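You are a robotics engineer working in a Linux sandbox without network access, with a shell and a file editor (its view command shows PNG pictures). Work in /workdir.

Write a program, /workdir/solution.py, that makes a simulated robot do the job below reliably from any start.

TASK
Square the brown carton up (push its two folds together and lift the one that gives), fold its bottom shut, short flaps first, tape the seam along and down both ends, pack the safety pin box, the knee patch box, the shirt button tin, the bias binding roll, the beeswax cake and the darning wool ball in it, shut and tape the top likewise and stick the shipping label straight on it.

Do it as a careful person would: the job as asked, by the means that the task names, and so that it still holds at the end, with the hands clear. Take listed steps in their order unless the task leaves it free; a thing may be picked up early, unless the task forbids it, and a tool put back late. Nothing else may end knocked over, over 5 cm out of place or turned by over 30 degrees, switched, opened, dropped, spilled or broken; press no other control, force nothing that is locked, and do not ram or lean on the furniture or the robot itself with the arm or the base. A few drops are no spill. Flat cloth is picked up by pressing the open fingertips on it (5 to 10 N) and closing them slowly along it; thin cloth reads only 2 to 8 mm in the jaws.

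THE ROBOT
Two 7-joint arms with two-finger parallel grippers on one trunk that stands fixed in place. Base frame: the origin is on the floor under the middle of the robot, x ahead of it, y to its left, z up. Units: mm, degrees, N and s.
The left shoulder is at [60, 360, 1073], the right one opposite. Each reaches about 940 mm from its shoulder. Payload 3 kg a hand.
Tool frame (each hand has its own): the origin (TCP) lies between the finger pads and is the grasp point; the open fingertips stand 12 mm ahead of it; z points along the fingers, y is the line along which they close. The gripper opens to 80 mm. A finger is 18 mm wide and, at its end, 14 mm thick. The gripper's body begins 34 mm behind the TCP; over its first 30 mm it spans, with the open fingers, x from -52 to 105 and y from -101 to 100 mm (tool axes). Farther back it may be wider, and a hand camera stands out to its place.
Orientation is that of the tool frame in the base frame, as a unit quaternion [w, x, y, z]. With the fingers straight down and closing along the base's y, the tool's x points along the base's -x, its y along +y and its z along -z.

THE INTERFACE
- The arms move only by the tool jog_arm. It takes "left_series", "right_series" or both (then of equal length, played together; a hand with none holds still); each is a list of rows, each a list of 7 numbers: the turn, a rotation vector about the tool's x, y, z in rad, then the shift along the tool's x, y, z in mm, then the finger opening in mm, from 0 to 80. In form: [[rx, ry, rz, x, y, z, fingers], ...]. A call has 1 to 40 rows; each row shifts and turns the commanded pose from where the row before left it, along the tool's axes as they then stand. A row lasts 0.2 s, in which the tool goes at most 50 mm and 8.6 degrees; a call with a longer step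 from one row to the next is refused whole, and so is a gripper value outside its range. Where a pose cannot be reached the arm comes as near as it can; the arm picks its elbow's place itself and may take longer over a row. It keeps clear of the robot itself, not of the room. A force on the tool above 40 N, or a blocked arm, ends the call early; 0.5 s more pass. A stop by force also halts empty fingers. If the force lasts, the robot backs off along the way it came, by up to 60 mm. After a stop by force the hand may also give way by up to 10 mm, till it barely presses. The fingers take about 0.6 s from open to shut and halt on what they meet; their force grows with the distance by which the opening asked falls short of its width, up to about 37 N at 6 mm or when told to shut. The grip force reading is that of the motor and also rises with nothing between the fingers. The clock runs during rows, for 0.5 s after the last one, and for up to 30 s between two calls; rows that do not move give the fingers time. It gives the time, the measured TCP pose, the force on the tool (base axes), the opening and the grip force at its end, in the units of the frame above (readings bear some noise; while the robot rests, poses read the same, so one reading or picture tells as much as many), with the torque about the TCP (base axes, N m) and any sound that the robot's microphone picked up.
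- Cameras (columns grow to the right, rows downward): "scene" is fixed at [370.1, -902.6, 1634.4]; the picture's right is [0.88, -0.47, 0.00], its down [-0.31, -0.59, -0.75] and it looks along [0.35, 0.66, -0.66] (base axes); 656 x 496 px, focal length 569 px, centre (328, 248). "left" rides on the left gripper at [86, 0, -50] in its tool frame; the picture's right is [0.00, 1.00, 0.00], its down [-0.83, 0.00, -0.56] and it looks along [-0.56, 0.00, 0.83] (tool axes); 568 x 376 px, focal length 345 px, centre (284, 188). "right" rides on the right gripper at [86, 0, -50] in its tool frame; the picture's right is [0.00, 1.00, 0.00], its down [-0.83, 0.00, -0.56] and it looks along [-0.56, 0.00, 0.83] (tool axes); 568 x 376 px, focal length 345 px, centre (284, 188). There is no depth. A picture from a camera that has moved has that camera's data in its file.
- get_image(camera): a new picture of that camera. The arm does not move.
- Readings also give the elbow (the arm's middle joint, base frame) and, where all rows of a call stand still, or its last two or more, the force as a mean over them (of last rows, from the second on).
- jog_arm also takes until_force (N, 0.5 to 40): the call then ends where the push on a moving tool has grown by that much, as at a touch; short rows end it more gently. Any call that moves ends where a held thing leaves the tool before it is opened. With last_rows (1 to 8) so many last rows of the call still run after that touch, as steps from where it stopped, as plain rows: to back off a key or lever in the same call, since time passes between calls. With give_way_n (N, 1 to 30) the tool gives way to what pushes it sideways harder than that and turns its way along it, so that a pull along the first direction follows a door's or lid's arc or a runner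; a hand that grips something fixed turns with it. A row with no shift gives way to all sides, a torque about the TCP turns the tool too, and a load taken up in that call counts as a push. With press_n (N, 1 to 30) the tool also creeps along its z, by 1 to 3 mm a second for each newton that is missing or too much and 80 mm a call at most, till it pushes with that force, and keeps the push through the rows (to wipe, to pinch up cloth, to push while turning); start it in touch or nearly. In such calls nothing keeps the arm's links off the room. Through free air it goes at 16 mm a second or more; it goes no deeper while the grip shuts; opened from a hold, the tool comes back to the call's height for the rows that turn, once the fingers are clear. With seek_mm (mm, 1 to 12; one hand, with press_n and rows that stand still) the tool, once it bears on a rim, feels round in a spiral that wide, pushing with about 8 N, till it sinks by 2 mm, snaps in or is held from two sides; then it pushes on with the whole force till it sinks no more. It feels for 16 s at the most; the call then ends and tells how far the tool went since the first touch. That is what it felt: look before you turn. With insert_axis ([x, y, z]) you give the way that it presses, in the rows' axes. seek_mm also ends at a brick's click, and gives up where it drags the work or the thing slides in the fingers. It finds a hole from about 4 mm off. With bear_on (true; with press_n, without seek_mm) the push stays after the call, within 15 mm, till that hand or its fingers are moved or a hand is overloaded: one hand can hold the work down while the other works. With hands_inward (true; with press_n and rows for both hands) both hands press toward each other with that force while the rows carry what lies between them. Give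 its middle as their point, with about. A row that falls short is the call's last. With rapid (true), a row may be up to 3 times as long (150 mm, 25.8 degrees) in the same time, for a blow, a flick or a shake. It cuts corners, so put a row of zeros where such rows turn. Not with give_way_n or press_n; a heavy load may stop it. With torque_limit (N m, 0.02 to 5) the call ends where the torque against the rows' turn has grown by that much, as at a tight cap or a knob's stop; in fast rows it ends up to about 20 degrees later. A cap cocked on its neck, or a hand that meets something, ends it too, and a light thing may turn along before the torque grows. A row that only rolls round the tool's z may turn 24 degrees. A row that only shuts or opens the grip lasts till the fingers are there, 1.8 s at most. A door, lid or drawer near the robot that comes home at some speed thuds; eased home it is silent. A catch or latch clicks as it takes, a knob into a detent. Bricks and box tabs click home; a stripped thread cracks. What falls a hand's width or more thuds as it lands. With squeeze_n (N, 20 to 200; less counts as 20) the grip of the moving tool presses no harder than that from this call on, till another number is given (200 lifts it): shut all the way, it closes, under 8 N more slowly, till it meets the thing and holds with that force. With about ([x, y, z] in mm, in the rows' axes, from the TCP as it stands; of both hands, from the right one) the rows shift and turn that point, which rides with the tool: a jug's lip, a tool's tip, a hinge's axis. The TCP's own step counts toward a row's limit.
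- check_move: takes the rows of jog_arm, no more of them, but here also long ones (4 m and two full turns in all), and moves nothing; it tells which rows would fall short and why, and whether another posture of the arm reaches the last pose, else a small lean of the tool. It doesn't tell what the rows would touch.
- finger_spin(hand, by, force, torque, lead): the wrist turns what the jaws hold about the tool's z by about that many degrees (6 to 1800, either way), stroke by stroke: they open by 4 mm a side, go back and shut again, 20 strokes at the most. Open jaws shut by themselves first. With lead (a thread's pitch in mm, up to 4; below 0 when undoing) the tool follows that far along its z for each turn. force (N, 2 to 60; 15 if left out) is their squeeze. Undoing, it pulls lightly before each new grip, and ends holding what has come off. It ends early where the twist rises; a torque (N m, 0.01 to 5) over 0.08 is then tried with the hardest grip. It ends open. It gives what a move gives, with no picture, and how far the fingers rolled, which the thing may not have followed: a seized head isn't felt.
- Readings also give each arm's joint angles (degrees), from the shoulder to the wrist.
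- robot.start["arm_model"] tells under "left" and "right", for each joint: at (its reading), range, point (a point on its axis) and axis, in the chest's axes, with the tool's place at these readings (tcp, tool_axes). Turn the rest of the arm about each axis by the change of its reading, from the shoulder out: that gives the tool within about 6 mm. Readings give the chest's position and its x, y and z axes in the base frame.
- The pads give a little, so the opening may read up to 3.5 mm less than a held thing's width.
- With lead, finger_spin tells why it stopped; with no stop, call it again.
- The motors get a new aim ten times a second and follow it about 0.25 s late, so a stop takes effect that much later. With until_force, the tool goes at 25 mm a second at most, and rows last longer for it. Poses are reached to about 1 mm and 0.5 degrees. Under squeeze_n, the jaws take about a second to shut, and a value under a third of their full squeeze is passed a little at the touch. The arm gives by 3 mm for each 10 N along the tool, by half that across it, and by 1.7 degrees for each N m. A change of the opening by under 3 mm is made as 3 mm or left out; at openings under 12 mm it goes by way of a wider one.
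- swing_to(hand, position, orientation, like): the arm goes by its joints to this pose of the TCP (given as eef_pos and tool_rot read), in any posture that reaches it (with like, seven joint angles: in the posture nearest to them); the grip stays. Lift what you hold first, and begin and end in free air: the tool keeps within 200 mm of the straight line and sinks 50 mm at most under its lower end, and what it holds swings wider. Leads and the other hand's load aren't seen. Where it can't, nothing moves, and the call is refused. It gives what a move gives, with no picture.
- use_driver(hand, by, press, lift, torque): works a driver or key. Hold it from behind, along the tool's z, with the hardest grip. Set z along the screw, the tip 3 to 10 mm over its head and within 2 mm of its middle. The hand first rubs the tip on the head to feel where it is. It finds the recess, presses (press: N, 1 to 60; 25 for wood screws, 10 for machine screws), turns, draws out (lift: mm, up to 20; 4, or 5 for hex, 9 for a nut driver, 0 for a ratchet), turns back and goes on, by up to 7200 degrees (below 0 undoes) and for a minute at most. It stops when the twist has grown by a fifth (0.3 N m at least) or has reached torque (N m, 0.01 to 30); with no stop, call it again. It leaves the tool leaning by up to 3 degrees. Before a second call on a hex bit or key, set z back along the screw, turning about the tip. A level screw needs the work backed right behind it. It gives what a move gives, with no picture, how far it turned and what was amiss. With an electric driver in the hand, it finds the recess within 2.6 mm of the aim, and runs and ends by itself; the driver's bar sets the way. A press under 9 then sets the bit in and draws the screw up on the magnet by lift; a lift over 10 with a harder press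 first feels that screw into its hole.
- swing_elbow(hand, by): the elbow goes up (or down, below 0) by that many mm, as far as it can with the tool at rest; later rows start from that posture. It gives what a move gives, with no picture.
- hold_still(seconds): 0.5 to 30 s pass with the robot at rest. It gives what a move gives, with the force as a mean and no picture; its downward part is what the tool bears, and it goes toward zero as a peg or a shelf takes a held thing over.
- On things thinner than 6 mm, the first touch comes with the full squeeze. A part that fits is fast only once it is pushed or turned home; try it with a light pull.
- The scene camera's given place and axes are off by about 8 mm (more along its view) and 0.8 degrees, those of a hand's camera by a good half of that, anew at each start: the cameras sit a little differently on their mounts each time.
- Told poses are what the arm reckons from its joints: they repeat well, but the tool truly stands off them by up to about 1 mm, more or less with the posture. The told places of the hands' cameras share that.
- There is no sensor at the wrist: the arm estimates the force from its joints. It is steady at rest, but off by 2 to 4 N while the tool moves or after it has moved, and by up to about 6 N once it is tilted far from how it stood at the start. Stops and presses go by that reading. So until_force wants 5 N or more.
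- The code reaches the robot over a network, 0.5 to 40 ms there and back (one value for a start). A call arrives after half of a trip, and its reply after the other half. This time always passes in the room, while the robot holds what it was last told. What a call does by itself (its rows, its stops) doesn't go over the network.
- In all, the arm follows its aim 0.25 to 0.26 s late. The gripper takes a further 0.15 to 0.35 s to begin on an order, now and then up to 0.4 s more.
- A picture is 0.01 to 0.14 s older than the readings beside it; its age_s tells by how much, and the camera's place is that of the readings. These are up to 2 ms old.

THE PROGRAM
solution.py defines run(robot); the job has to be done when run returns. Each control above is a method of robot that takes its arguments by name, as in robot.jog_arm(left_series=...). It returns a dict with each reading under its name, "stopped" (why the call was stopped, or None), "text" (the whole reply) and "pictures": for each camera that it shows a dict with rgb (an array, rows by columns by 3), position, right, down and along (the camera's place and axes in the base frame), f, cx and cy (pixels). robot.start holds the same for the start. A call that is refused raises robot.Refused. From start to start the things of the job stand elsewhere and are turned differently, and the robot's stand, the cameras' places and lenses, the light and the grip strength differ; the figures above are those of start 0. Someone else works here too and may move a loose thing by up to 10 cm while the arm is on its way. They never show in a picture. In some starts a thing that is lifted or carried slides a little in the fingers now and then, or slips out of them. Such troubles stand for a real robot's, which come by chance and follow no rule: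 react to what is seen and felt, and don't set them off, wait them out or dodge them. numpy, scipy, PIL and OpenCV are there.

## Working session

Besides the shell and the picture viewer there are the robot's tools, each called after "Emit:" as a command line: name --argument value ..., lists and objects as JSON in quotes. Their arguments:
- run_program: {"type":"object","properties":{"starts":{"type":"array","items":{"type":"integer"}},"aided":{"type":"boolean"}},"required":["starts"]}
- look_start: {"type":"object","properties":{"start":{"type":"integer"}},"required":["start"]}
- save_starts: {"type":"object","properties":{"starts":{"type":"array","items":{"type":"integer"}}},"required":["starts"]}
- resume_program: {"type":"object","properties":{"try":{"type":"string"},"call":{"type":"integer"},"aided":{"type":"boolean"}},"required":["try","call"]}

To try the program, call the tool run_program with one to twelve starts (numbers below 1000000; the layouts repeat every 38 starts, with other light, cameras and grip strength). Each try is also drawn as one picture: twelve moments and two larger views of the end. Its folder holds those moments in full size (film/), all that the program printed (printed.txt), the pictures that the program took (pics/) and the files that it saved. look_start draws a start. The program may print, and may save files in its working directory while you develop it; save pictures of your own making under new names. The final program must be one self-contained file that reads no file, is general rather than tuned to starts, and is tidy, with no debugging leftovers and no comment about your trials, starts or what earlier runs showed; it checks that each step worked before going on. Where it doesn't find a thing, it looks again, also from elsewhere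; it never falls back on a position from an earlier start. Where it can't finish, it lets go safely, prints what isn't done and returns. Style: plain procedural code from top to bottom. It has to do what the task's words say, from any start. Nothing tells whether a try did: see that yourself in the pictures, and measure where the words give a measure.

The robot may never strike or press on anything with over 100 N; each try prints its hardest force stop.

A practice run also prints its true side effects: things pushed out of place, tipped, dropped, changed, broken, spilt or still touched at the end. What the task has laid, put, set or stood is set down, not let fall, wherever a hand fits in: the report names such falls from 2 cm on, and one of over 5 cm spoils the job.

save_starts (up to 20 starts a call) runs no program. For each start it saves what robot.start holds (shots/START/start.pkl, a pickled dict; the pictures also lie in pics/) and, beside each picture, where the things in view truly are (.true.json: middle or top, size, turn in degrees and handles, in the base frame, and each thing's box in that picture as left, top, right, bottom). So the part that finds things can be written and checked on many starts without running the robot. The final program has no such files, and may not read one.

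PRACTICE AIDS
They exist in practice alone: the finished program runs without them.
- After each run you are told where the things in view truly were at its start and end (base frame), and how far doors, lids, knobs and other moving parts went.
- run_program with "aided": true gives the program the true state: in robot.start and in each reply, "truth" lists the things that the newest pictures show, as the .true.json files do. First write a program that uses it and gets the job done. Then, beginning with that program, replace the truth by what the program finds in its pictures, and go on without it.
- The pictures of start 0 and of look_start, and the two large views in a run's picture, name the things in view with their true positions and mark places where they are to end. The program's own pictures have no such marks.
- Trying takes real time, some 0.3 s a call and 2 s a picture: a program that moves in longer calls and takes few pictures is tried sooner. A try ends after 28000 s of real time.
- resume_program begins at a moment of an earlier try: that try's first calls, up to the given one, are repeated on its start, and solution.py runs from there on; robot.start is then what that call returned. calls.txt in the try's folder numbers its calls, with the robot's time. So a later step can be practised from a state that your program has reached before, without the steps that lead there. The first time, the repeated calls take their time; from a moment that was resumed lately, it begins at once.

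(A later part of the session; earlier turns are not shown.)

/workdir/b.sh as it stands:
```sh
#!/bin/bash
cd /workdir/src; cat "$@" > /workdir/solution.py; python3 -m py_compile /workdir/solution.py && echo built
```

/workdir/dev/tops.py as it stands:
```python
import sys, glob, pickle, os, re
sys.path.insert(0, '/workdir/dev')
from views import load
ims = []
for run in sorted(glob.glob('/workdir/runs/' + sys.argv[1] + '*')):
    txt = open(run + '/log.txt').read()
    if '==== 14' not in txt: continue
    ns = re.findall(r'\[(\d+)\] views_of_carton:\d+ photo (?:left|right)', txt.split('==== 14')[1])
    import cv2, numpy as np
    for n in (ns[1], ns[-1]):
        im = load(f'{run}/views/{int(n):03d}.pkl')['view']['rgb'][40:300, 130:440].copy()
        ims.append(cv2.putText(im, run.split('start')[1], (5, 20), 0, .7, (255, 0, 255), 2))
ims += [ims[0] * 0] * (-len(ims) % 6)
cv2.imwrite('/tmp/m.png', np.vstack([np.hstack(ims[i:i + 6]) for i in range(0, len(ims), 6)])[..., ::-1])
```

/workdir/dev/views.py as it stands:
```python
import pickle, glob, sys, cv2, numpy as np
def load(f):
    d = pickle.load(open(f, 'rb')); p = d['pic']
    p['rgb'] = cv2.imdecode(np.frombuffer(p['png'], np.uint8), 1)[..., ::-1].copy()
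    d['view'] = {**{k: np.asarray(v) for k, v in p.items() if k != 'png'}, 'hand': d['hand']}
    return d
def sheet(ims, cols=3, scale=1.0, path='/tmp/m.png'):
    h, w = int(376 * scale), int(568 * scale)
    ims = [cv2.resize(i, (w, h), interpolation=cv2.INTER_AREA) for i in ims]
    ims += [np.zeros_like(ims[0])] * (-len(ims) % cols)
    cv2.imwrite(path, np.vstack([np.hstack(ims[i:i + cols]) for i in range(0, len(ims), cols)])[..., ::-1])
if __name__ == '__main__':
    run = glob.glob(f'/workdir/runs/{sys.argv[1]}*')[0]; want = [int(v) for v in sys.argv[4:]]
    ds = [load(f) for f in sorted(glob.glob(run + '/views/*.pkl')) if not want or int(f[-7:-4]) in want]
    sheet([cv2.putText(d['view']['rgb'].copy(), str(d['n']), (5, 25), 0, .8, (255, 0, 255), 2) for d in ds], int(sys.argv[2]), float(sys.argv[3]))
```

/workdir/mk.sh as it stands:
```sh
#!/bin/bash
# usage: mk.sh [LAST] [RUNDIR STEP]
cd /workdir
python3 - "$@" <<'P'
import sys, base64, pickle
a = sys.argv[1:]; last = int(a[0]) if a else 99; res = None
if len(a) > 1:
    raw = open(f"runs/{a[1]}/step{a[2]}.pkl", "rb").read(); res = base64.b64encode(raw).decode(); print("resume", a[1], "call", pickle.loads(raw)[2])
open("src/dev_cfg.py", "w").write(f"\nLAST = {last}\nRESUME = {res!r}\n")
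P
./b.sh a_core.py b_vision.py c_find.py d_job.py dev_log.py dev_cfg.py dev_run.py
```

Emit:
run_program --starts '[1,3,9,15,22,34]' --aided true

```text
start 1: the program ran to its end; ended at 117 s after 56 calls; force stops 0; side effects: kit gun on the floor; picture: runs/113_start1/film.png
truly, at the start (base frame, mm): brown carton middle [646.0, -92.0, 882.0], turned -75.0 degrees; safety pin box middle [740.0, 130.0, 896.0], turned 24.0 degrees; brown carton inside top [608.0, -102.0, 958.0], turned -75.0 degrees; knee patch box middle [826.0, 161.0, 898.0], turned 16.0 degrees; shirt button tin middle [913.0, 192.0, 897.0], turned 24.0 degrees; bias binding roll middle [709.0, 217.0, 899.0], turned 16.0 degrees; beeswax cake middle [796.0, 248.0, 896.0], turned 24.0 degrees; darning wool ball middle [882.0, 278.0, 901.0], turned 16.0 degrees; shipping label middle [610.0, -585.0, 955.0], turned -111.0 degrees; brown carton back bottom flap middle [604.0, -259.0, 891.0], turned to 0.0 degrees (shut 90.0, open 0.0); brown carton right bottom flap middle [617.0, -291.0, 884.0], turned to -0.0 degrees (shut 90.0, open 0.0); brown carton front bottom flap middle [565.0, -114.0, 882.0], turned to 0.0 degrees (shut 90.0, open 0.0); brown carton left bottom flap middle [559.0, -79.0, 888.0], turned to 0.0 degrees (shut 90.0, open 0.0); brown carton back wall middle [685.0, -237.0, 891.0], turned to 178.0 degrees (shut 90.0, open 0.0); brown carton left wall middle [637.0, -58.0, 888.0], turned to 2.0 degrees (shut 90.0, open 0.0); teal tape gun middle [651.0, -435.0, 909.0], turned 2.0 degrees
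truly, at the end (base frame, mm): brown carton middle [681.0, -96.0, 882.0], turned -84.0 degrees; safety pin box middle [740.0, 130.0, 896.0], turned 24.0 degrees; brown carton inside top [641.0, -101.0, 959.0], turned -84.0 degrees; knee patch box middle [826.0, 161.0, 898.0], turned 16.0 degrees; shirt button tin middle [913.0, 192.0, 897.0], turned 24.0 degrees; bias binding roll middle [709.0, 217.0, 899.0], turned 16.0 degrees; beeswax cake middle [796.0, 248.0, 896.0], turned 24.0 degrees; darning wool ball middle [882.0, 278.0, 901.0], turned 16.0 degrees; shipping label middle [610.0, -585.0, 955.0], turned -111.0 degrees; repair ticket middle [570.0, 510.0, 881.0], turned -90.0 degrees; gummed tape dispenser lever middle [705.0, 672.0, 1066.0], turned to -0.0 degrees (shut 0.0, open 65.0); brown carton right bottom flap middle [620.0, -289.0, 885.0], turned to 0.2 degrees (shut 90.0, open 0.0); rubber stamp middle [670.0, 510.0, 919.0], turned -90.0 degrees; label feeder middle [634.0, -595.0, 917.0], turned -111.0 degrees; brown carton back bottom flap middle [613.0, -254.0, 891.0], turned to -0.0 degrees (shut 90.0, open 0.0); brown carton right wall middle [700.0, -281.0, 885.0], turned to 2.0 degrees (shut 90.0, open 0.0)
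truly, parts that move: brown carton back bottom flap turns from 90 (shut) to 0 (open) degrees: 0 at the start, 0 to 0 on the way, -0 at the end; brown carton right bottom flap turns from 90 (shut) to 0 (open) degrees: -0 at the start, -0 to 0.2 on the way, 0.2 at the end; brown carton front bottom flap turns from 90 (shut) to 0 (open) degrees: 0 at the start, 0 to 0 on the way, 0 at the end; brown carton left bottom flap turns from 90 (shut) to 0 (open) degrees: 0 at the start, 0 to 0 on the way, 0 at the end; brown carton back wall turns from 90 (shut) to 0 (open) degrees: 178 at the start, 178 to 178 on the way, 178 at the end; brown carton left wall turns from 90 (shut) to 0 (open) degrees: 2 at the start, 2 to 2 on the way, 2 at the end; gummed tape dispenser lever turns from 0 (shut) to 65 (open) degrees: -0 at the start, -0 to -0 on the way, -0 at the end; brown carton right wall turns from 90 (shut) to 0 (open) degrees: 2 at the start, 2 to 2 on the way, 2 at the end
TROUBLE in drops gun lost

start 3: the program ran to its end; ended at 322 s after 186 calls; force stops 0; side effects: kit gun on the floor; kit gun was dropped, not set down; picture: runs/113_start3/film.png
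truly, at the start (base frame, mm): brown carton middle [714.0, 76.0, 882.0], turned -80.0 degrees; safety pin box middle [862.0, 448.0, 896.0], turned -157.0 degrees; brown carton inside top [675.0, 69.0, 958.0], turned -80.0 degrees; knee patch box middle [774.0, 418.0, 898.0], turned -165.0 degrees; shirt button tin middle [687.0, 389.0, 897.0], turned -157.0 degrees; bias binding roll middle [891.0, 361.0, 899.0], turned -165.0 degrees; beeswax cake middle [804.0, 331.0, 896.0], turned -157.0 degrees; darning wool ball middle [717.0, 302.0, 901.0], turned -165.0 degrees; shipping label middle [722.0, -508.0, 955.0], turned -102.0 degrees; brown carton back bottom flap middle [657.0, -87.0, 891.0], turned to 0.0 degrees (shut 90.0, open 0.0); brown carton back wall middle [740.0, -72.0, 891.0], turned to 178.0 degrees (shut 90.0, open 0.0); brown carton front bottom flap middle [631.0, 61.0, 882.0], turned to 0.0 degrees (shut 90.0, open 0.0); brown carton left bottom flap middle [629.0, 96.0, 888.0], turned to 0.0 degrees (shut 90.0, open 0.0); brown carton left wall middle [707.0, 110.0, 888.0], turned to 2.0 degrees (shut 90.0, open 0.0); brown carton back top flap middle [822.0, -57.0, 891.0], turned to 0.0 degrees (shut 90.0, open 0.0); teal tape gun middle [751.0, -334.0, 909.0], turned -5.0 degrees
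truly, at the end (base frame, mm): brown carton middle [714.0, 76.0, 882.0], turned -80.0 degrees; safety pin box middle [862.0, 448.0, 896.0], turned -157.0 degrees; brown carton inside top [675.0, 69.0, 958.0], turned -80.0 degrees; knee patch box middle [774.0, 418.0, 898.0], turned -165.0 degrees; shirt button tin middle [687.0, 389.0, 897.0], turned -157.0 degrees; bias binding roll middle [891.0, 361.0, 899.0], turned -165.0 degrees; beeswax cake middle [804.0, 331.0, 896.0], turned -157.0 degrees; darning wool ball middle [717.0, 302.0, 901.0], turned -165.0 degrees; shipping label middle [722.0, -508.0, 955.0], turned -102.0 degrees; brown carton back bottom flap middle [657.0, -87.0, 891.0], turned to 0.0 degrees (shut 90.0, open 0.0)
truly, parts that move: brown carton back bottom flap turns from 90 (shut) to 0 (open) degrees: 0 at the start, 0 to 0 on the way, 0 at the end; brown carton back wall turns from 90 (shut) to 0 (open) degrees: 178 at the start, 178 to 178 on the way, 178 at the end; brown carton front bottom flap turns from 90 (shut) to 0 (open) degrees: 0 at the start, 0 to 0 on the way, 0 at the end; brown carton left bottom flap turns from 90 (shut) to 0 (open) degrees: 0 at the start, 0 to 0 on the way, 0 at the end; brown carton left wall turns from 90 (shut) to 0 (open) degrees: 2 at the start, 2 to 2 on the way, 2 at the end; brown carton back top flap turns from 90 (shut) to 0 (open) degrees: 0 at the start, 0 to 0 on the way, 0 at the end; brown carton right wall turns from 90 (shut) to 0 (open) degrees: 2 at the start, 2 to 2 on the way, 2 at the end; brown carton right bottom flap turns from 90 (shut) to 0 (open) degrees: -0 at the start, -0 to -0 on the way, -0 at the end
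TROUBLE in drops gun lost

start 9: the program ran to its end; ended at 374 s after 193 calls; force stops 0; side effects: none; picture: runs/113_start9/film.png
truly, at the start (base frame, mm): brown carton middle [550.0, -35.0, 882.0], turned 30.0 degrees; safety pin box middle [528.0, 239.0, 896.0], turned 10.0 degrees; brown carton inside top [569.0, -69.0, 958.0], turned 30.0 degrees; knee patch box middle [620.0, 249.0, 898.0], turned 2.0 degrees; shirt button tin middle [711.0, 258.0, 897.0], turned 10.0 degrees; bias binding roll middle [518.0, 330.0, 899.0], turned 2.0 degrees; beeswax cake middle [610.0, 340.0, 896.0], turned 10.0 degrees; darning wool ball middle [701.0, 350.0, 901.0], turned 2.0 degrees; shipping label middle [506.0, -598.0, 955.0], turned -120.0 degrees; brown carton left bottom flap middle [559.0, -122.0, 888.0], turned to 0.0 degrees (shut 90.0, open 0.0); brown carton front bottom flap middle [591.0, -108.0, 882.0], turned to 0.0 degrees (shut 90.0, open 0.0); brown carton left wall middle [519.0, -52.0, 888.0], turned to 2.0 degrees (shut 90.0, open 0.0); order tray middle [615.0, 294.0, 887.0], turned 6.0 degrees; teal tape gun middle [546.0, -435.0, 909.0], turned -3.0 degrees; brown carton back bottom flap middle [721.0, -33.0, 891.0], turned to 0.0 degrees (shut 90.0, open 0.0); rubber stamp middle [570.0, 510.0, 919.0], turned -90.0 degrees
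truly, at the end (base frame, mm): brown carton middle [550.0, -35.0, 882.0], turned 30.0 degrees; safety pin box middle [528.0, 239.0, 896.0], turned 10.0 degrees; knee patch box middle [620.0, 249.0, 898.0], turned 2.0 degrees; shirt button tin middle [711.0, 258.0, 897.0], turned 10.0 degrees; bias binding roll middle [518.0, 330.0, 899.0], turned 2.0 degrees; beeswax cake middle [610.0, 340.0, 896.0], turned 10.0 degrees; darning wool ball middle [701.0, 350.0, 901.0], turned 2.0 degrees; shipping label middle [506.0, -598.0, 955.0], turned -120.0 degrees; gummed tape dispenser lever middle [605.0, 672.0, 1066.0], turned to -0.0 degrees (shut 0.0, open 65.0); repair ticket middle [470.0, 510.0, 881.0], turned -90.0 degrees; rubber stamp middle [570.0, 510.0, 919.0], turned -90.0 degrees; label feeder middle [528.0, -611.0, 917.0], turned -120.0 degrees; order tray middle [615.0, 294.0, 887.0], turned 6.0 degrees; teal tape gun middle [449.0, -224.0, 911.0], turned 113.0 degrees
truly, parts that move: brown carton left bottom flap turns from 90 (shut) to 0 (open) degrees: 0 at the start, 0 to 0 on the way, 0 at the end; brown carton front bottom flap turns from 90 (shut) to 0 (open) degrees: 0 at the start, 0 to 0 on the way, 0 at the end; brown carton left wall turns from 90 (shut) to 0 (open) degrees: 2 at the start, 2 to 2 on the way, 2 at the end; brown carton back bottom flap turns from 90 (shut) to 0 (open) degrees: 0 at the start, 0 to 0 on the way, 0 at the end; brown carton left top flap turns from 90 (shut) to 0 (open) degrees: 0 at the start, 0 to 0 on the way, 0 at the end; brown carton back wall turns from 90 (shut) to 0 (open) degrees: 178 at the start, 178 to 178 on the way, 178 at the end; brown carton front top flap turns from 90 (shut) to 0 (open)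 degrees: 0 at the start, 0 to 0 on the way, 0 at the end; brown carton back top flap turns from 90 (shut) to 0 (open) degrees: 0 at the start, 0 to 0 on the way, 0 at the end
TROUBLE in drops gun lost

start 15: the program ran to its end; ended at 231 s after 152 calls; force stops 0; side effects: none; picture: runs/113_start15/film.png
truly, at the start (base frame, mm): brown carton middle [578.0, 26.0, 882.0], turned -72.0 degrees; safety pin box middle [594.0, 458.0, 896.0], turned -96.0 degrees; brown carton inside top [540.0, 14.0, 958.0], turned -72.0 degrees; knee patch box middle [579.0, 367.0, 898.0], turned -104.0 degrees; shirt button tin middle [563.0, 277.0, 897.0], turned -96.0 degrees; bias binding roll middle [685.0, 443.0, 899.0], turned -104.0 degrees; beeswax cake middle [669.0, 352.0, 896.0], turned -96.0 degrees; darning wool ball middle [654.0, 261.0, 901.0], turned -104.0 degrees; shipping label middle [567.0, -488.0, 955.0], turned -97.0 degrees; brown carton back bottom flap middle [543.0, -142.0, 891.0], turned to 0.0 degrees (shut 90.0, open 0.0); brown carton back wall middle [623.0, -117.0, 891.0], turned to 178.0 degrees (shut 90.0, open 0.0); brown carton right bottom flap middle [557.0, -174.0, 884.0], turned to -0.0 degrees (shut 90.0, open 0.0); order tray middle [624.0, 360.0, 887.0], turned -100.0 degrees; brown carton back top flap middle [703.0, -91.0, 891.0], turned to 0.0 degrees (shut 90.0, open 0.0); brown carton right top flap middle [710.0, -126.0, 884.0], turned to -0.0 degrees (shut 90.0, open 0.0); teal tape gun middle [596.0, -318.0, 909.0], turned -4.0 degrees
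truly, at the end (base frame, mm): safety pin box middle [594.0, 458.0, 896.0], turned -96.0 degrees; brown carton inside top [548.0, 31.0, 959.0], turned -70.0 degrees; knee patch box middle [579.0, 367.0, 898.0], turned -104.0 degrees; shirt button tin middle [563.0, 277.0, 897.0], turned -96.0 degrees; bias binding roll middle [685.0, 443.0, 899.0], turned -104.0 degrees; beeswax cake middle [669.0, 352.0, 896.0], turned -96.0 degrees; darning wool ball middle [654.0, 261.0, 901.0], turned -104.0 degrees; shipping label middle [568.0, -489.0, 955.0], turned -97.0 degrees; teal tape gun middle [471.0, -173.0, 912.0], turned 108.0 degrees; repair ticket middle [520.0, 610.0, 881.0], turned -90.0 degrees; order tray middle [624.0, 360.0, 887.0], turned -100.0 degrees; brown carton right bottom flap middle [573.0, -157.0, 884.0], turned to -0.1 degrees (shut 90.0, open 0.0); brown carton back bottom flap middle [558.0, -125.0, 891.0], turned to 0.5 degrees (shut 90.0, open 0.0); label feeder middle [593.0, -492.0, 917.0], turned -97.0 degrees; rubber stamp middle [620.0, 610.0, 919.0], turned -90.0 degrees; brown carton right wall middle [648.0, -130.0, 884.0], turned to 2.0 degrees (shut 90.0, open 0.0)
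truly, parts that move: brown carton back bottom flap turns from 90 (shut) to 0 (open) degrees: 0 at the start, 0 to 0.5 on the way, 0.5 at the end; brown carton back wall turns from 90 (shut) to 0 (open) degrees: 178 at the start, 178 to 178 on the way, 178 at the end; brown carton right bottom flap turns from 90 (shut) to 0 (open) degrees: -0 at the start, -0.1 to 0.1 on the way, -0.1 at the end; brown carton back top flap turns from 90 (shut) to 0 (open) degrees: 0 at the start, 0 to 0.5 on the way, 0.5 at the end; brown carton right top flap turns from 90 (shut) to 0 (open) degrees: -0 at the start, -0.1 to 0.3 on the way, 0.3 at the end; brown carton front bottom flap turns from 90 (shut) to 0 (open) degrees: 0 at the start, 0 to 0 on the way, 0 at the end; gummed tape dispenser lever turns from 0 (shut) to 65 (open) degrees: -0 at the start, -0 to -0 on the way, -0 at the end; brown carton right wall turns from 90 (shut) to 0 (open) degrees: 2 at the start, 2 to 2 on the way, 2 at the end
ALL DONE

start 22: the program ran to its end; ended at 161 s after 72 calls; force stops 0; side effects: kit gun on the floor; picture: runs/113_start22/film.png
truly, at the start (base frame, mm): safety pin box middle [742.0, 305.0, 896.0], turned -138.0 degrees; brown carton inside top [552.0, -90.0, 958.0], turned -98.0 degrees; knee patch box middle [669.0, 248.0, 898.0], turned -146.0 degrees; shirt button tin middle [596.0, 192.0, 897.0], turned -138.0 degrees; bias binding roll middle [798.0, 232.0, 899.0], turned -146.0 degrees; beeswax cake middle [725.0, 176.0, 896.0], turned -138.0 degrees; darning wool ball middle [652.0, 119.0, 901.0], turned -146.0 degrees; shipping label middle [510.0, -637.0, 955.0], turned -111.0 degrees; rubber stamp middle [620.0, 460.0, 919.0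], turned -90.0 degrees; order tray middle [697.0, 212.0, 887.0], turned -142.0 degrees; repair ticket middle [520.0, 460.0, 881.0], turned -90.0 degrees; brown carton back wall middle [572.0, -244.0, 891.0], turned to 178.0 degrees (shut 90.0, open 0.0); brown carton back top flap middle [655.0, -255.0, 891.0], turned to 0.0 degrees (shut 90.0, open 0.0); brown carton back bottom flap middle [489.0, -233.0, 891.0], turned to 0.0 degrees (shut 90.0, open 0.0); ink pad middle [800.0, 460.0, 888.0], turned -90.0 degrees; teal tape gun middle [621.0, -479.0, 909.0], turned 4.0 degrees
truly, at the end (base frame, mm): safety pin box middle [742.0, 305.0, 896.0], turned -138.0 degrees; brown carton inside top [546.0, -85.0, 958.0], turned -97.0 degrees; knee patch box middle [669.0, 248.0, 898.0], turned -146.0 degrees; shirt button tin middle [596.0, 192.0, 897.0], turned -138.0 degrees; bias binding roll middle [798.0, 232.0, 899.0], turned -146.0 degrees; beeswax cake middle [725.0, 176.0, 896.0], turned -138.0 degrees; darning wool ball middle [652.0, 119.0, 901.0], turned -146.0 degrees; shipping label middle [510.0, -637.0, 955.0], turned -111.0 degrees; gummed tape dispenser lever middle [655.0, 622.0, 1066.0], turned to -0.0 degrees (shut 0.0, open 65.0); repair ticket middle [520.0, 460.0, 881.0], turned -90.0 degrees; rubber stamp middle [620.0, 460.0, 919.0], turned -90.0 degrees; label feeder middle [535.0, -646.0, 917.0], turned -111.0 degrees; brown carton right wall middle [561.0, -274.0, 884.0], turned to 2.0 degrees (shut 90.0, open 0.0); brown carton right bottom flap middle [482.0, -264.0, 884.0], turned to 0.2 degrees (shut 90.0, open 0.0); brown carton back wall middle [566.0, -239.0, 891.0], turned to 178.0 degrees (shut 90.0, open 0.0); brown carton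 right top flap middle [641.0, -284.0, 884.0], turned to 0.2 degrees (shut 90.0, open 0.0)
truly, parts that move: brown carton back wall turns from 90 (shut) to 0 (open) degrees: 178 at the start, 178 to 178 on the way, 178 at the end; brown carton back top flap turns from 90 (shut) to 0 (open) degrees: 0 at the start, 0 to 0.4 on the way, 0.2 at the end; brown carton back bottom flap turns from 90 (shut) to 0 (open) degrees: 0 at the start, 0 to 0.1 on the way, 0.1 at the end; brown carton front top flap turns from 90 (shut) to 0 (open) degrees: 0 at the start, 0 to 0.6 on the way, 0.2 at the end; brown carton front bottom flap turns from 90 (shut) to 0 (open) degrees: 0 at the start, 0 to 0.1 on the way, 0.1 at the end; brown carton left wall turns from 90 (shut) to 0 (open) degrees: 2 at the start, 2 to 2 on the way, 2 at the end; brown carton left top flap turns from 90 (shut) to 0 (open) degrees: 0 at the start, -1.3 to 0 on the way, -1.3 at the end; brown carton left bottom flap turns from 90 (shut) to 0 (open) degrees: 0 at the start, 0 to 0 on the way, 0 at the end
TROUBLE in drops gun lost

start 34: the program ran to its end; ended at 414 s after 193 calls; force stops 0; side effects: none; picture: runs/113_start34/film.png
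truly, at the start (base frame, mm): brown carton middle [707.0, -126.0, 882.0], turned -100.0 degrees; safety pin box middle [656.0, 89.0, 896.0], turned 6.0 degrees; brown carton inside top [668.0, -119.0, 958.0], turned -100.0 degrees; knee patch box middle [748.0, 92.0, 898.0], turned -2.0 degrees; shirt button tin middle [840.0, 95.0, 897.0], turned 6.0 degrees; bias binding roll middle [653.0, 181.0, 899.0], turned -2.0 degrees; beeswax cake middle [745.0, 184.0, 896.0], turned 6.0 degrees; darning wool ball middle [837.0, 187.0, 901.0], turned -2.0 degrees; shipping label middle [641.0, -643.0, 955.0], turned -74.0 degrees; brown carton back bottom flap middle [598.0, -259.0, 891.0], turned to 0.0 degrees (shut 90.0, open 0.0); brown carton back wall middle [681.0, -274.0, 891.0], turned to 178.0 degrees (shut 90.0, open 0.0); brown carton back top flap middle [763.0, -288.0, 891.0], turned to 0.0 degrees (shut 90.0, open 0.0); teal tape gun middle [774.0, -470.0, 909.0], turned 1.0 degrees; order tray middle [746.0, 138.0, 887.0], turned 2.0 degrees; brown carton front bottom flap middle [624.0, -112.0, 882.0], turned to 0.0 degrees (shut 90.0, open 0.0); brown carton left bottom flap middle [634.0, -78.0, 888.0], turned to 0.0 degrees (shut 90.0, open 0.0)
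truly, at the end (base frame, mm): brown carton middle [701.0, -66.0, 890.0], turned -107.0 degrees; safety pin box middle [657.0, 92.0, 896.0], turned 3.0 degrees; brown carton inside top [663.0, -58.0, 967.0], turned -107.0 degrees; knee patch box middle [748.0, 92.0, 898.0], turned -2.0 degrees; shirt button tin middle [840.0, 95.0, 897.0], turned 6.0 degrees; bias binding roll middle [653.0, 181.0, 899.0], turned -2.0 degrees; beeswax cake middle [745.0, 184.0, 896.0], turned 6.0 degrees; darning wool ball middle [837.0, 187.0, 901.0], turned -2.0 degrees; shipping label middle [641.0, -643.0, 955.0], turned -75.0 degrees; label feeder middle [666.0, -636.0, 917.0], turned -75.0 degrees; teal tape gun middle [704.0, -503.0, 909.0], turned -3.0 degrees
truly, parts that move: brown carton back bottom flap turns from 90 (shut) to 0 (open) degrees: 0 at the start, -0.1 to 0.2 on the way, -0.1 at the end; brown carton back wall turns from 90 (shut) to 0 (open) degrees: 178 at the start, 178 to 178 on the way, 178 at the end; brown carton back top flap turns from 90 (shut) to 0 (open) degrees: 0 at the start, -1.1 to 0.3 on the way, -0.8 at the end; brown carton front bottom flap turns from 90 (shut) to 0 (open) degrees: 0 at the start, 0 to 0 on the way, 0 at the end; brown carton left bottom flap turns from 90 (shut) to 0 (open) degrees: 0 at the start, 0 to 0 on the way, 0 at the end; brown carton left wall turns from 90 (shut) to 0 (open) degrees: 2 at the start, 2 to 2 on the way, 2 at the end; brown carton left top flap turns from 90 (shut) to 0 (open) degrees: 0 at the start, 0 to 0 on the way, 0 at the end; brown carton front top flap turns from 90 (shut) to 0 (open) degrees: 0 at the start, -0.7 to 0 on the way, -0.7 at the end
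ALL DONE
```

```bash
cd /workdir; for s in 1 3 9 15 22 34; do echo "== $s"; grep -E "DROP|RESULT|   gun |find tape|TROUBLE|BACK|drop trouble|left the tool" runs/113_start$s/log.txt | cut -c1-170; done
```

```text
== 1
   find tape gun [ 651.4 -434.7    2. ] true ([651.0, -435.0, 909.0], 2.0)
   find tape gun [ 651.9 -434.4    1.5] true ([651.0, -435.0, 909.0], 2.0)
DROP 1
drop trouble a pose was out of reach
   find tape gun None true ([676.0, -427.0, 1139.0], 91.0)
   gun 274 [ 453. -265.  970.] -121 [-0.85  0.16 -0.5 ] true ([676.0, -427.0, 1139.0], 91.0, 85)
   find tape gun None true ([676.0, -427.0, 1139.0], 91.0)
   gun 227 [ 438. -413.  921.] -101 [-0.33  0.2  -0.92] true ([676.0, -427.0, 1139.0], 91.0, 85)
   find tape gun None true ([676.0, -427.0, 1139.0], 91.0)
   gun -1251 [ 608. -513. 1176.] -16 [ 0.26 -0.31  0.91] true ([676.0, -427.0, 1139.0], 91.0, 85)
RESULT 1 None
TROUBLE gun lost ['do:1713', 'drops:1858']
== 3
   find tape gun [ 751.3 -332.4   -5.3] true ([751.0, -334.0, 909.0], -5.0)
   find tape gun [ 751.7 -333.2   -5.3] true ([751.0, -334.0, 909.0], -5.0)
DROP 3
drop trouble the arm found no way to a pose
   find tape gun [ 687.  -346.7  -23.2] true ([687.0, -349.0, 909.0], -23.0)
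RESULT 3 [ 686.95223728 -346.7284157   -23.18989452]
   find tape gun [ 688.  -347.2  -24.8] true ([687.0, -349.0, 909.0], -23.0)
DROP 2
drop trouble the arm found no way to a pose
   find tape gun [ 576.8 -413.2   44.5] true ([578.0, -414.0, 909.0], 43.0)
RESULT 2 [ 576.82057484 -413.22876684   44.49380712]
   find tape gun [ 577.6 -412.5   43.2] true ([578.0, -414.0, 909.0], 43.0)
DROP 0
drop trouble the arm found no way to a pose
   find tape gun None true ([654.0, -369.0, 921.0], -6.0)
   gun 1369 [ 653. -367.  901.] -6 [ 0.22  0.97 -0.03] true ([654.0, -369.0, 921.0], -6.0, 91)
   gun 1870 [ 655. -367.  917.] -6 [ 0.16  0.99 -0.02] true ([654.0, -369.0, 921.0], -6.0, 91)
   find tape gun [ 705.5 -358.2    1.2] true ([706.0, -359.0, 909.0], 1.0)
RESULT 0 [ 705.46448932 -358.20035995    1.20692933]
   find tape gun [ 7.063e+02 -3.586e+02  6.000e-01] true ([706.0, -359.0, 909.0], 1.0)
DROP 1
   find tape gun None true ([702.0, -312.0, 1136.0], 89.0)
   gun 31 [ 673. -223. 1037.] -4 [0.77 0.61 0.16] true ([702.0, -312.0, 1136.0], 89.0, 85)
   find tape gun None true ([702.0, -312.0, 1136.0], 89.0)
   gun 10 [ 631. -281. 1062.] -33 [ 0.9   0.41 -0.15] true ([702.0, -312.0, 1136.0], 89.0, 85)
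   find tape gun None true ([702.0, -312.0, 1136.0], 89.0)
   gun 1059 [ 546. -222. 1141.] 62 [ 0.87 -0.26 -0.42] true ([702.0, -312.0, 1136.0], 89.0, 85)
   gun 186 [582. -64. 946.] 114 [-0.1   0.36 -0.93] true ([702.0, -312.0, 1136.0], 89.0, 85)
   BACK OFF right
   find tape gun None true ([702.0, -312.0, 1136.0], 89.0)
   gun 464 [ 571. -134. 1031.] 120 [ 0.21  0.4  -0.89] true ([702.0, -312.0, 1136.0], 89.0, 85)
   find tape gun None true ([702.0, -312.0, 1136.0], 89.0)
   gun 126 [ 527. -247. 1163.] 23 [ 0.1  -0.33  0.94] true ([702.0, -312.0, 1136.0], 89.0, 85)
   find tape gun None true ([702.0, -312.0, 1136.0], 89.0)
   gun -464 [ 579. -191. 1085.] 10 [0.11 0.22 0.97] true ([702.0, -312.0, 1136.0], 89.0, 85)
RESULT 1 None
TROUBLE gun lost ['do:1713', 'drops:1858']
== 9
   find tape gun [ 543.7 -434.9   -2.2] true ([546.0, -435.0, 909.0], -3.0)
   find tape gun [ 546.2 -433.8   -4. ] true ([546.0, -435.0, 909.0], -3.0)
DROP 3
drop trouble the arm found no way to a pose
   find tape gun None true ([605.0, -523.0, 908.0], -7.0)
   gun 1653 [ 605. -525.  896.] -8 [ 0.06  0.07 -1.  ] true ([605.0, -523.0, 908.0], -7.0, 174)
   gun 2198 [ 602. -517.  911.] -8 [-0.01 -0.02 -1.  ] true ([604.0, -518.0, 908.0], -7.0, 174)
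   find tape gun [ 560.7 -439.4   -4.4] true ([562.0, -440.0, 909.0], -4.0)
RESULT 3 [ 560.6996602  -439.4434262    -4.35835408]
   find tape gun [ 561.4 -439.4   -4.8] true ([562.0, -440.0, 909.0], -4.0)
DROP 2
drop trouble the arm found no way to a pose
   find tape gun None true ([579.0, -514.0, 926.0], -30.0)
   gun 1797 [ 582. -513.  935.] -32 [-0.    1.   -0.01] true ([579.0, -514.0, 926.0], -30.0, 90)
   gun 2103 [ 580. -512.  921.] -31 [ 0.1   0.99 -0.06] true ([579.0, -514.0, 926.0], -30.0, 90)
   find tape gun [ 553.4 -457.     1.9] true ([555.0, -458.0, 909.0], 2.0)
RESULT 2 [ 553.35406196 -457.01099302    1.94959258]
   find tape gun [ 554.7 -456.8    1.3] true ([555.0, -458.0, 909.0], 2.0)
DROP 0
drop trouble the arm found no way to a pose
   find tape gun [ 570.7 -514.9  -16.8] true ([573.0, -515.0, 909.0], -17.0)
RESULT 0 [ 570.69625237 -514.88382932  -16.76138082]
   find tape gun [ 572.9 -514.6  -18. ] true ([573.0, -515.0, 909.0], -17.0)
   find tape gun [ 593.  -481.6  -18.1] true ([593.0, -482.0, 909.0], -17.0)
DROP 1
   find tape gun None true ([449.0, -224.0, 911.0], 113.0)
   gun 387 [ 957. -509.  921.] 90 [ 0.73  0.3  -0.61] true ([449.0, -224.0, 911.0], 113.0, 5)
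   find tape gun None true ([449.0, -224.0, 911.0], 113.0)
   gun 376 [ 969. -508.  885.] 94 [ 0.85  0.2  -0.48] true ([449.0, -224.0, 911.0], 113.0, 5)
   find tape gun None true ([449.0, -224.0, 911.0], 113.0)
   gun 390 [ 462. -218.  933.] 118 [ 0.45 -0.89  0.02] true ([449.0, -224.0, 911.0], 113.0, 5)
RESULT 1 None
TROUBLE gun lost ['do:1713', 'drops:1858']
== 15
   find tape gun [ 595.3 -317.9   -4.2] true ([596.0, -318.0, 909.0], -4.0)
   find tape gun [ 596.3 -318.    -4.4] true ([596.0, -318.0, 909.0], -4.0)
DROP 3
drop trouble the arm found no way to a pose
   find tape gun [ 630.4 -390.3    0.7] true ([632.0, -390.0, 909.0], 1.0)
RESULT 3 [ 630.39814017 -390.31289106    0.74866054]
   find tape gun [ 630.8 -390.     0.8] true ([632.0, -390.0, 909.0], 1.0)
   find tape gun [ 640.7 -358.8    0.9] true ([641.0, -359.0, 909.0], 1.0)
DROP 0
drop trouble the arm found no way to a pose
   find tape gun [ 664.5 -315.3   13.5] true ([665.0, -315.0, 909.0], 14.0)
RESULT 0 [ 664.5494297  -315.32047066   13.54874879]
   find tape gun [ 664.5 -315.3   13.6] true ([665.0, -315.0, 909.0], 14.0)
DROP 2
drop trouble the arm found no way to a pose
   find tape gun [ 645.2 -353.8   22.6] true ([646.0, -354.0, 909.0], 23.0)
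RESULT 2 [ 645.21607962 -353.76658279   22.62275134]
   find tape gun [ 645.4 -353.6   22.6] true ([646.0, -354.0, 909.0], 23.0)
   find tape gun [ 647.7 -344.5   22.7] true ([648.0, -344.0, 909.0], 23.0)
DROP 1
drop trouble a pose was out of reach
   find tape gun None true ([471.0, -173.0, 912.0], 108.0)
   gun 381 [ 475. -174.  914.] 110 [-0.06 -0.29  0.96] true ([471.0, -173.0, 912.0], 108.0, 9)
   find tape gun None true ([471.0, -173.0, 912.0], 108.0)
   gun 3 [ 623. -366. 1164.] 5 [ 0.1  -0.16  0.98] true ([471.0, -173.0, 912.0], 108.0, 9)
   find tape gun [ 464.6 -104.4 -119.7] true ([471.0, -173.0, 912.0], 108.0)
RESULT 1 [ 464.57277691 -104.36594373 -119.71672574]
== 22
   find tape gun [ 621.6 -480.7    4.4] true ([621.0, -479.0, 909.0], 4.0)
   find tape gun [ 622.7 -478.3    3.3] true ([621.0, -479.0, 909.0], 4.0)
DROP 0
   find tape gun [ 715.2 -361.7  -66.7] true ([715.0, -362.0, 909.0], -67.0)
RESULT 0 [ 715.15267466 -361.72875877  -66.73912284]
   find tape gun [ 716.9 -363.2  -66.9] true ([715.0, -362.0, 909.0], -67.0)
DROP 1
drop trouble a pose was out of reach
   find tape gun None true ([685.0, -478.0, 1142.0], 80.0)
   gun 2 [ 570. -471. 1209.] 35 [-0.05  0.9  -0.44] true ([685.0, -478.0, 1142.0], 80.0, 86)
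   find tape gun None true ([685.0, -478.0, 1142.0], 80.0)
   gun 0 [ 624. -527. 1169.] 0 [ 0.07 -0.07  1.  ] true ([685.0, -478.0, 1142.0], 80.0, 86)
   find tape gun None true ([685.0, -478.0, 1142.0], 80.0)
   gun 268 [1007. -480.  901.] 80 [ 0.21  0.43 -0.88] true ([685.0, -478.0, 1142.0], 80.0, 86)
RESULT 1 None
TROUBLE gun lost ['do:1713', 'drops:1858']
== 34
   find tape gun [ 774.7 -467.8    1.3] true ([774.0, -470.0, 909.0], 1.0)
   find tape gun [ 7.745e+02 -4.683e+02  6.000e-01] true ([774.0, -470.0, 909.0], 1.0)
DROP 2
drop trouble the arm found no way to a pose
   find tape gun None true ([679.0, -488.0, 907.0], 18.0)
   gun 1682 [ 681. -485.  899.] 18 [ 0.08  0.   -1.  ] true ([679.0, -488.0, 907.0], 18.0, 175)
   gun 2040 [ 681. -487.  904.] 18 [ 0.1   0.09 -0.99] true ([679.0, -488.0, 907.0], 18.0, 175)
   find tape gun [ 7.133e+02 -4.653e+02 -1.000e-01] true ([713.0, -468.0, 909.0], 1.0)
RESULT 2 [ 7.13300490e+02 -4.65257582e+02 -1.35309965e-01]
   find tape gun [ 714.9 -466.2    0. ] true ([713.0, -468.0, 909.0], 1.0)
DROP 3
drop trouble the arm found no way to a pose
   find tape gun [ 680.7 -400.2  -36.4] true ([680.0, -402.0, 909.0], -36.0)
RESULT 3 [ 680.65110329 -400.19440352  -36.43028333]
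   find tape gun [ 681.1 -401.1  -36.1] true ([680.0, -402.0, 909.0], -36.0)
DROP 0
drop trouble no posture reaches a pose
   find tape gun None true ([720.0, -413.0, 907.0], 20.0)
   gun 1061 [ 723. -405.  899.] 24 [ 0.02 -0.08 -1.  ] true ([720.0, -413.0, 907.0], 20.0, 176)
   gun 1782 [ 723. -411.  901.] 20 [ 0.09  0.04 -1.  ] true ([720.0, -413.0, 907.0], 20.0, 176)
   find tape gun [ 7.116e+02 -4.654e+02 -1.000e-01] true ([711.0, -468.0, 909.0], 0.0)
RESULT 0 [ 7.11563580e+02 -4.65375045e+02 -7.88705218e-02]
   find tape gun [ 7.121e+02 -4.657e+02 -2.000e-01] true ([711.0, -468.0, 909.0], 0.0)
DROP 1
drop trouble the arm found no way to a pose
   find tape gun None true ([620.0, -535.0, 918.0], 1.0)
   gun 1808 [ 622. -533.  910.] 1 [ 0.16  0.99 -0.03] true ([620.0, -535.0, 918.0], 1.0, 90)
   gun 1750 [ 622. -533.  913.] 1 [ 0.19  0.98 -0.04] true ([620.0, -535.0, 918.0], 1.0, 90)
   find tape gun [ 704.7 -501.5   -2.8] true ([704.0, -503.0, 909.0], -3.0)
RESULT 1 [ 704.69999914 -501.49000258   -2.80388791]
```

```bash
cd /workdir/dev; cat walls.py | head -30; OMP_NUM_THREADS=1 python3 walls.py 111; cp /tmp/m.png /tmp/walls.png; OMP_NUM_THREADS=1 python3 tops.py 111
```

```text
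import sys, glob, pickle, os, re
sys.path.insert(0, '/workdir/dev')
from views import load
exec("".join(open(f'/workdir/src/{f}').read() for f in ('a_core.py', 'b_vision.py', 'c_find.py', 'd_job.py')))
rows = []
for run in sorted(glob.glob('/workdir/runs/' + sys.argv[1] + '*')):
    if not os.path.exists(run + '/step1.pkl'): continue
    state.update(pickle.load(open(run + '/step1.pkl', 'rb'))[1]); txt = open(run + '/log.txt').read(); row = []
    for step, top in ((5, BOTTOM), (14, TOP)):
        m = re.search(rf'==== {step} .*?\[(\d+)\] views_of_carton:\d+ photo left.*?\[(\d+)\] views_of_carton:\d+ photo right.*?-> \[(.*?)\]', txt, re.S)
        if not m: row += [np.zeros((330, 240, 3), np.uint8)] * 2; continue
        box = np.array(m.group(3).split(), float)
        for n, s in ((m.group(1), 1), (m.group(2), -1)):
            v = load(f'{run}/views/{int(n):03d}.pkl')['view']
            b, h = np.meshgrid(np.arange(-40, 40, 1 / 3), np.arange(10, -100, -1 / 3))
            pts = spot(box, 0, 113.5 * s, top) + b[..., None] * sides(box)[0] + h[..., None] * Z
            px = project(v, pts).astype(np.float32); im = cv2.remap(v['rgb'], px[..., 0], px[..., 1], cv2.INTER_LINEAR)
            im = im.astype(float); im = np.clip((im - im.mean((0, 1))) * 3 + 128, 0, 255).astype(np.uint8)
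            for k in range(0, 100, 10): im[30 + 3 * k, :12] = 255
            row.append(cv2.putText(im, f"{run[-2:]} {step} {'L' if s > 0 else 'R'}", (15, 20), 0, .6, (255, 0, 255), 2))
    rows.append(np.hstack(row))
rows = [r for r in rows if r.any()]; rows += [rows[0] * 0] * (len(rows) % 2)
im = np.vstack([np.hstack(rows[i:i + 2]) for i in range(0, len(rows), 2)]); cv2.imwrite('/tmp/m.png', im[..., ::-1])
```

View /tmp/walls.png

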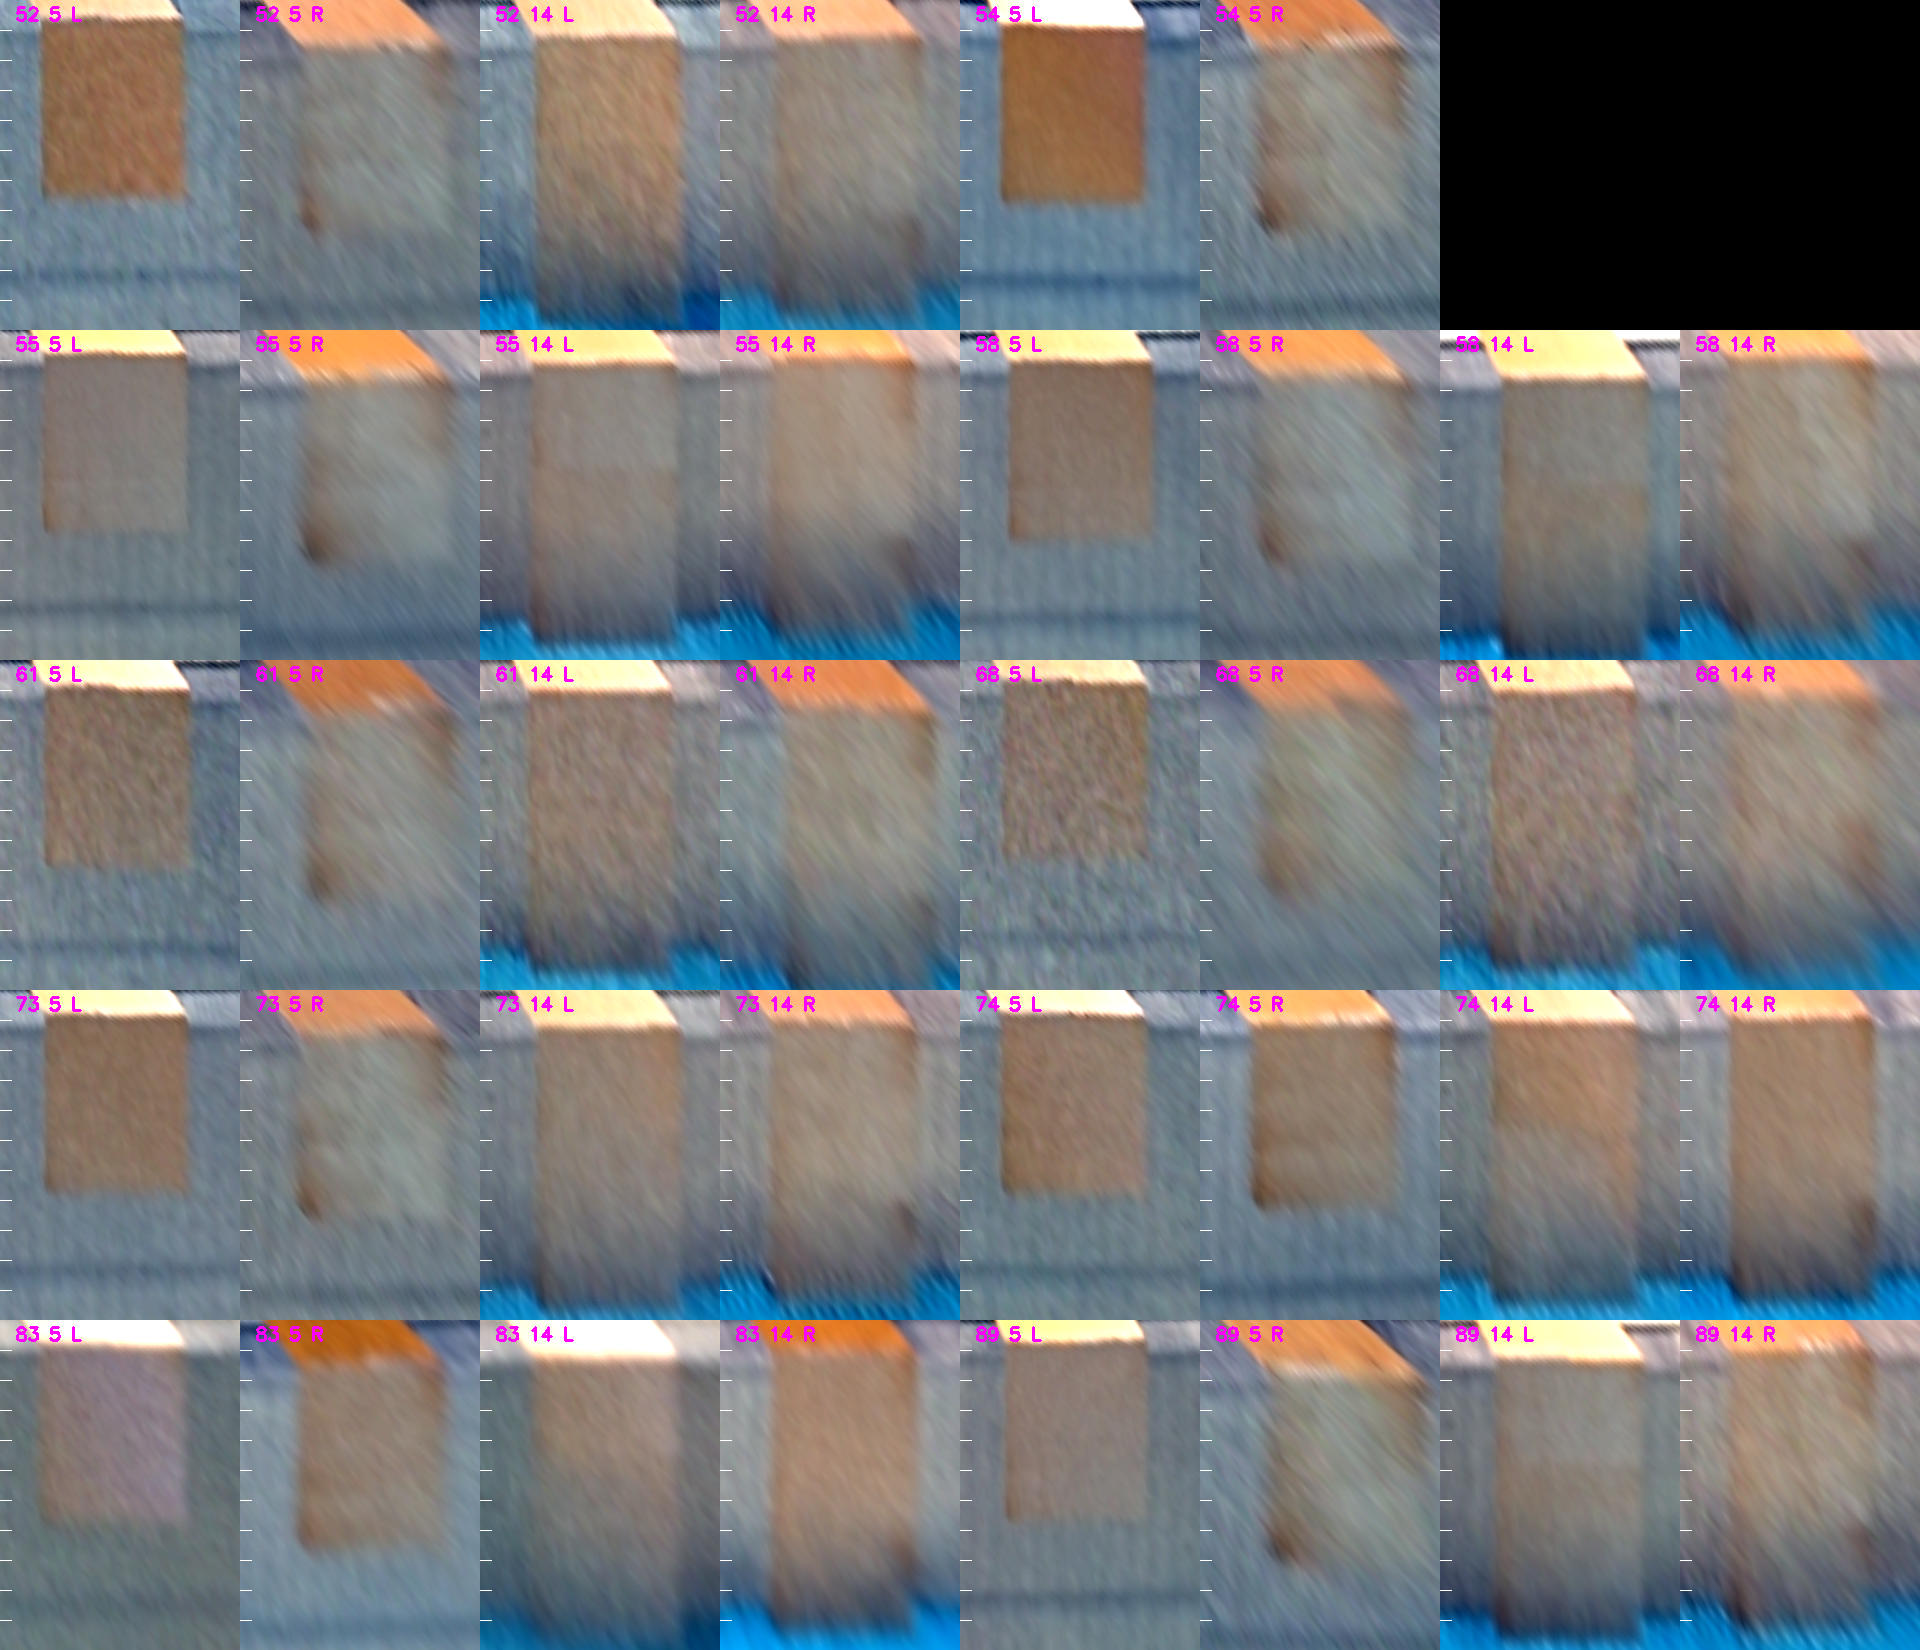

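View /tmp/m.png

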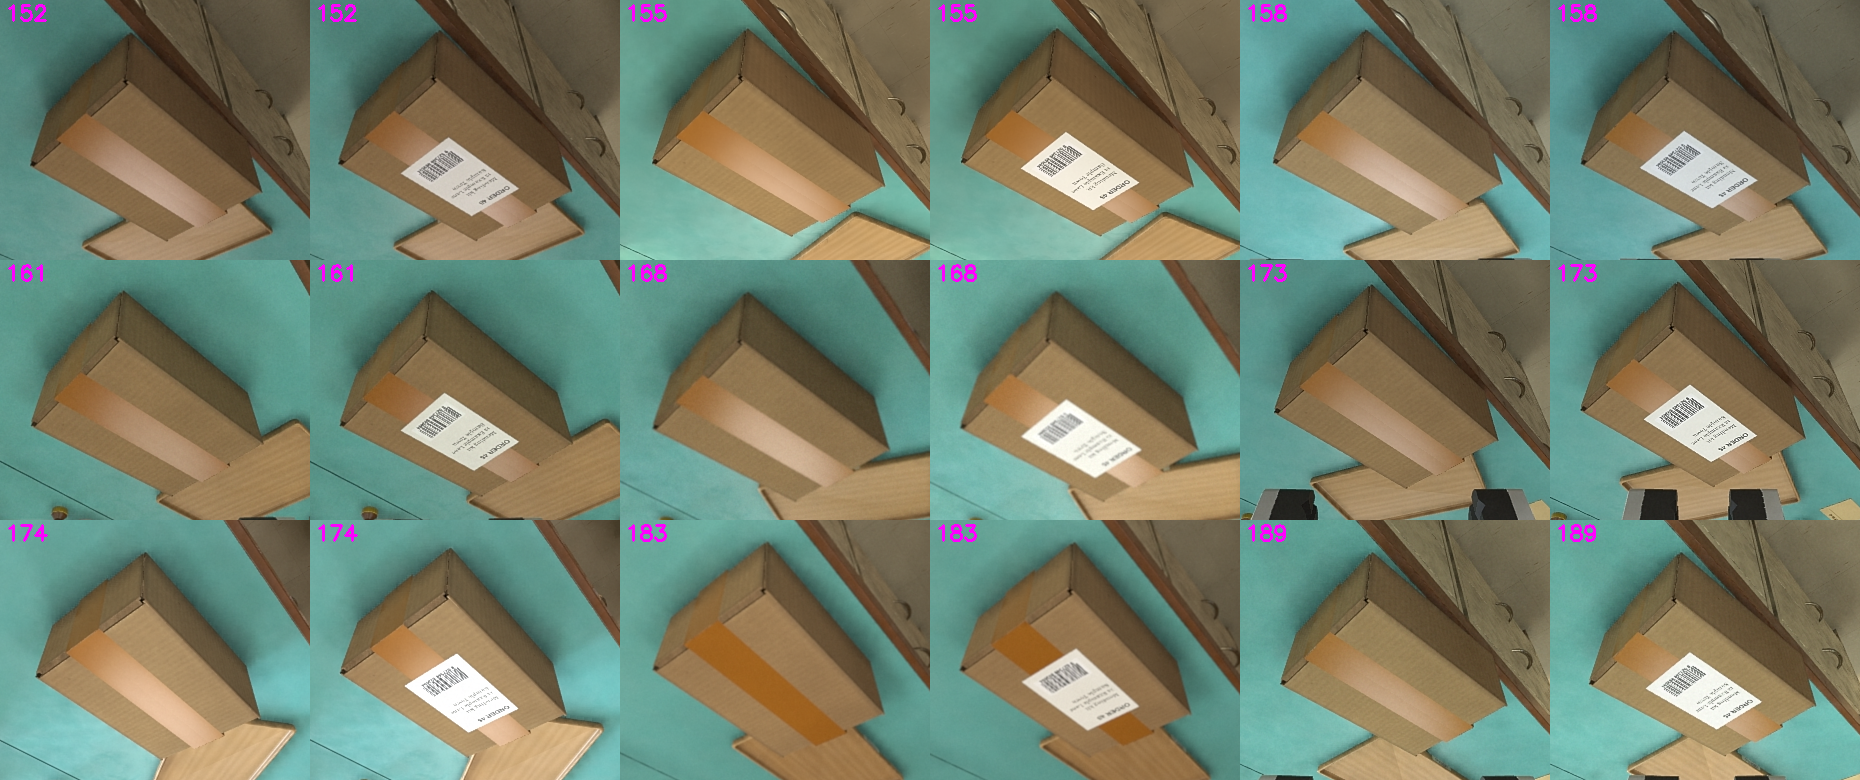

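```bash
cd /workdir; rm -rf src_v6; cp -r src src_v6; ./mk.sh 99; python3 -m pyflakes solution.py 2>/dev/null | head
```

```text
built
```

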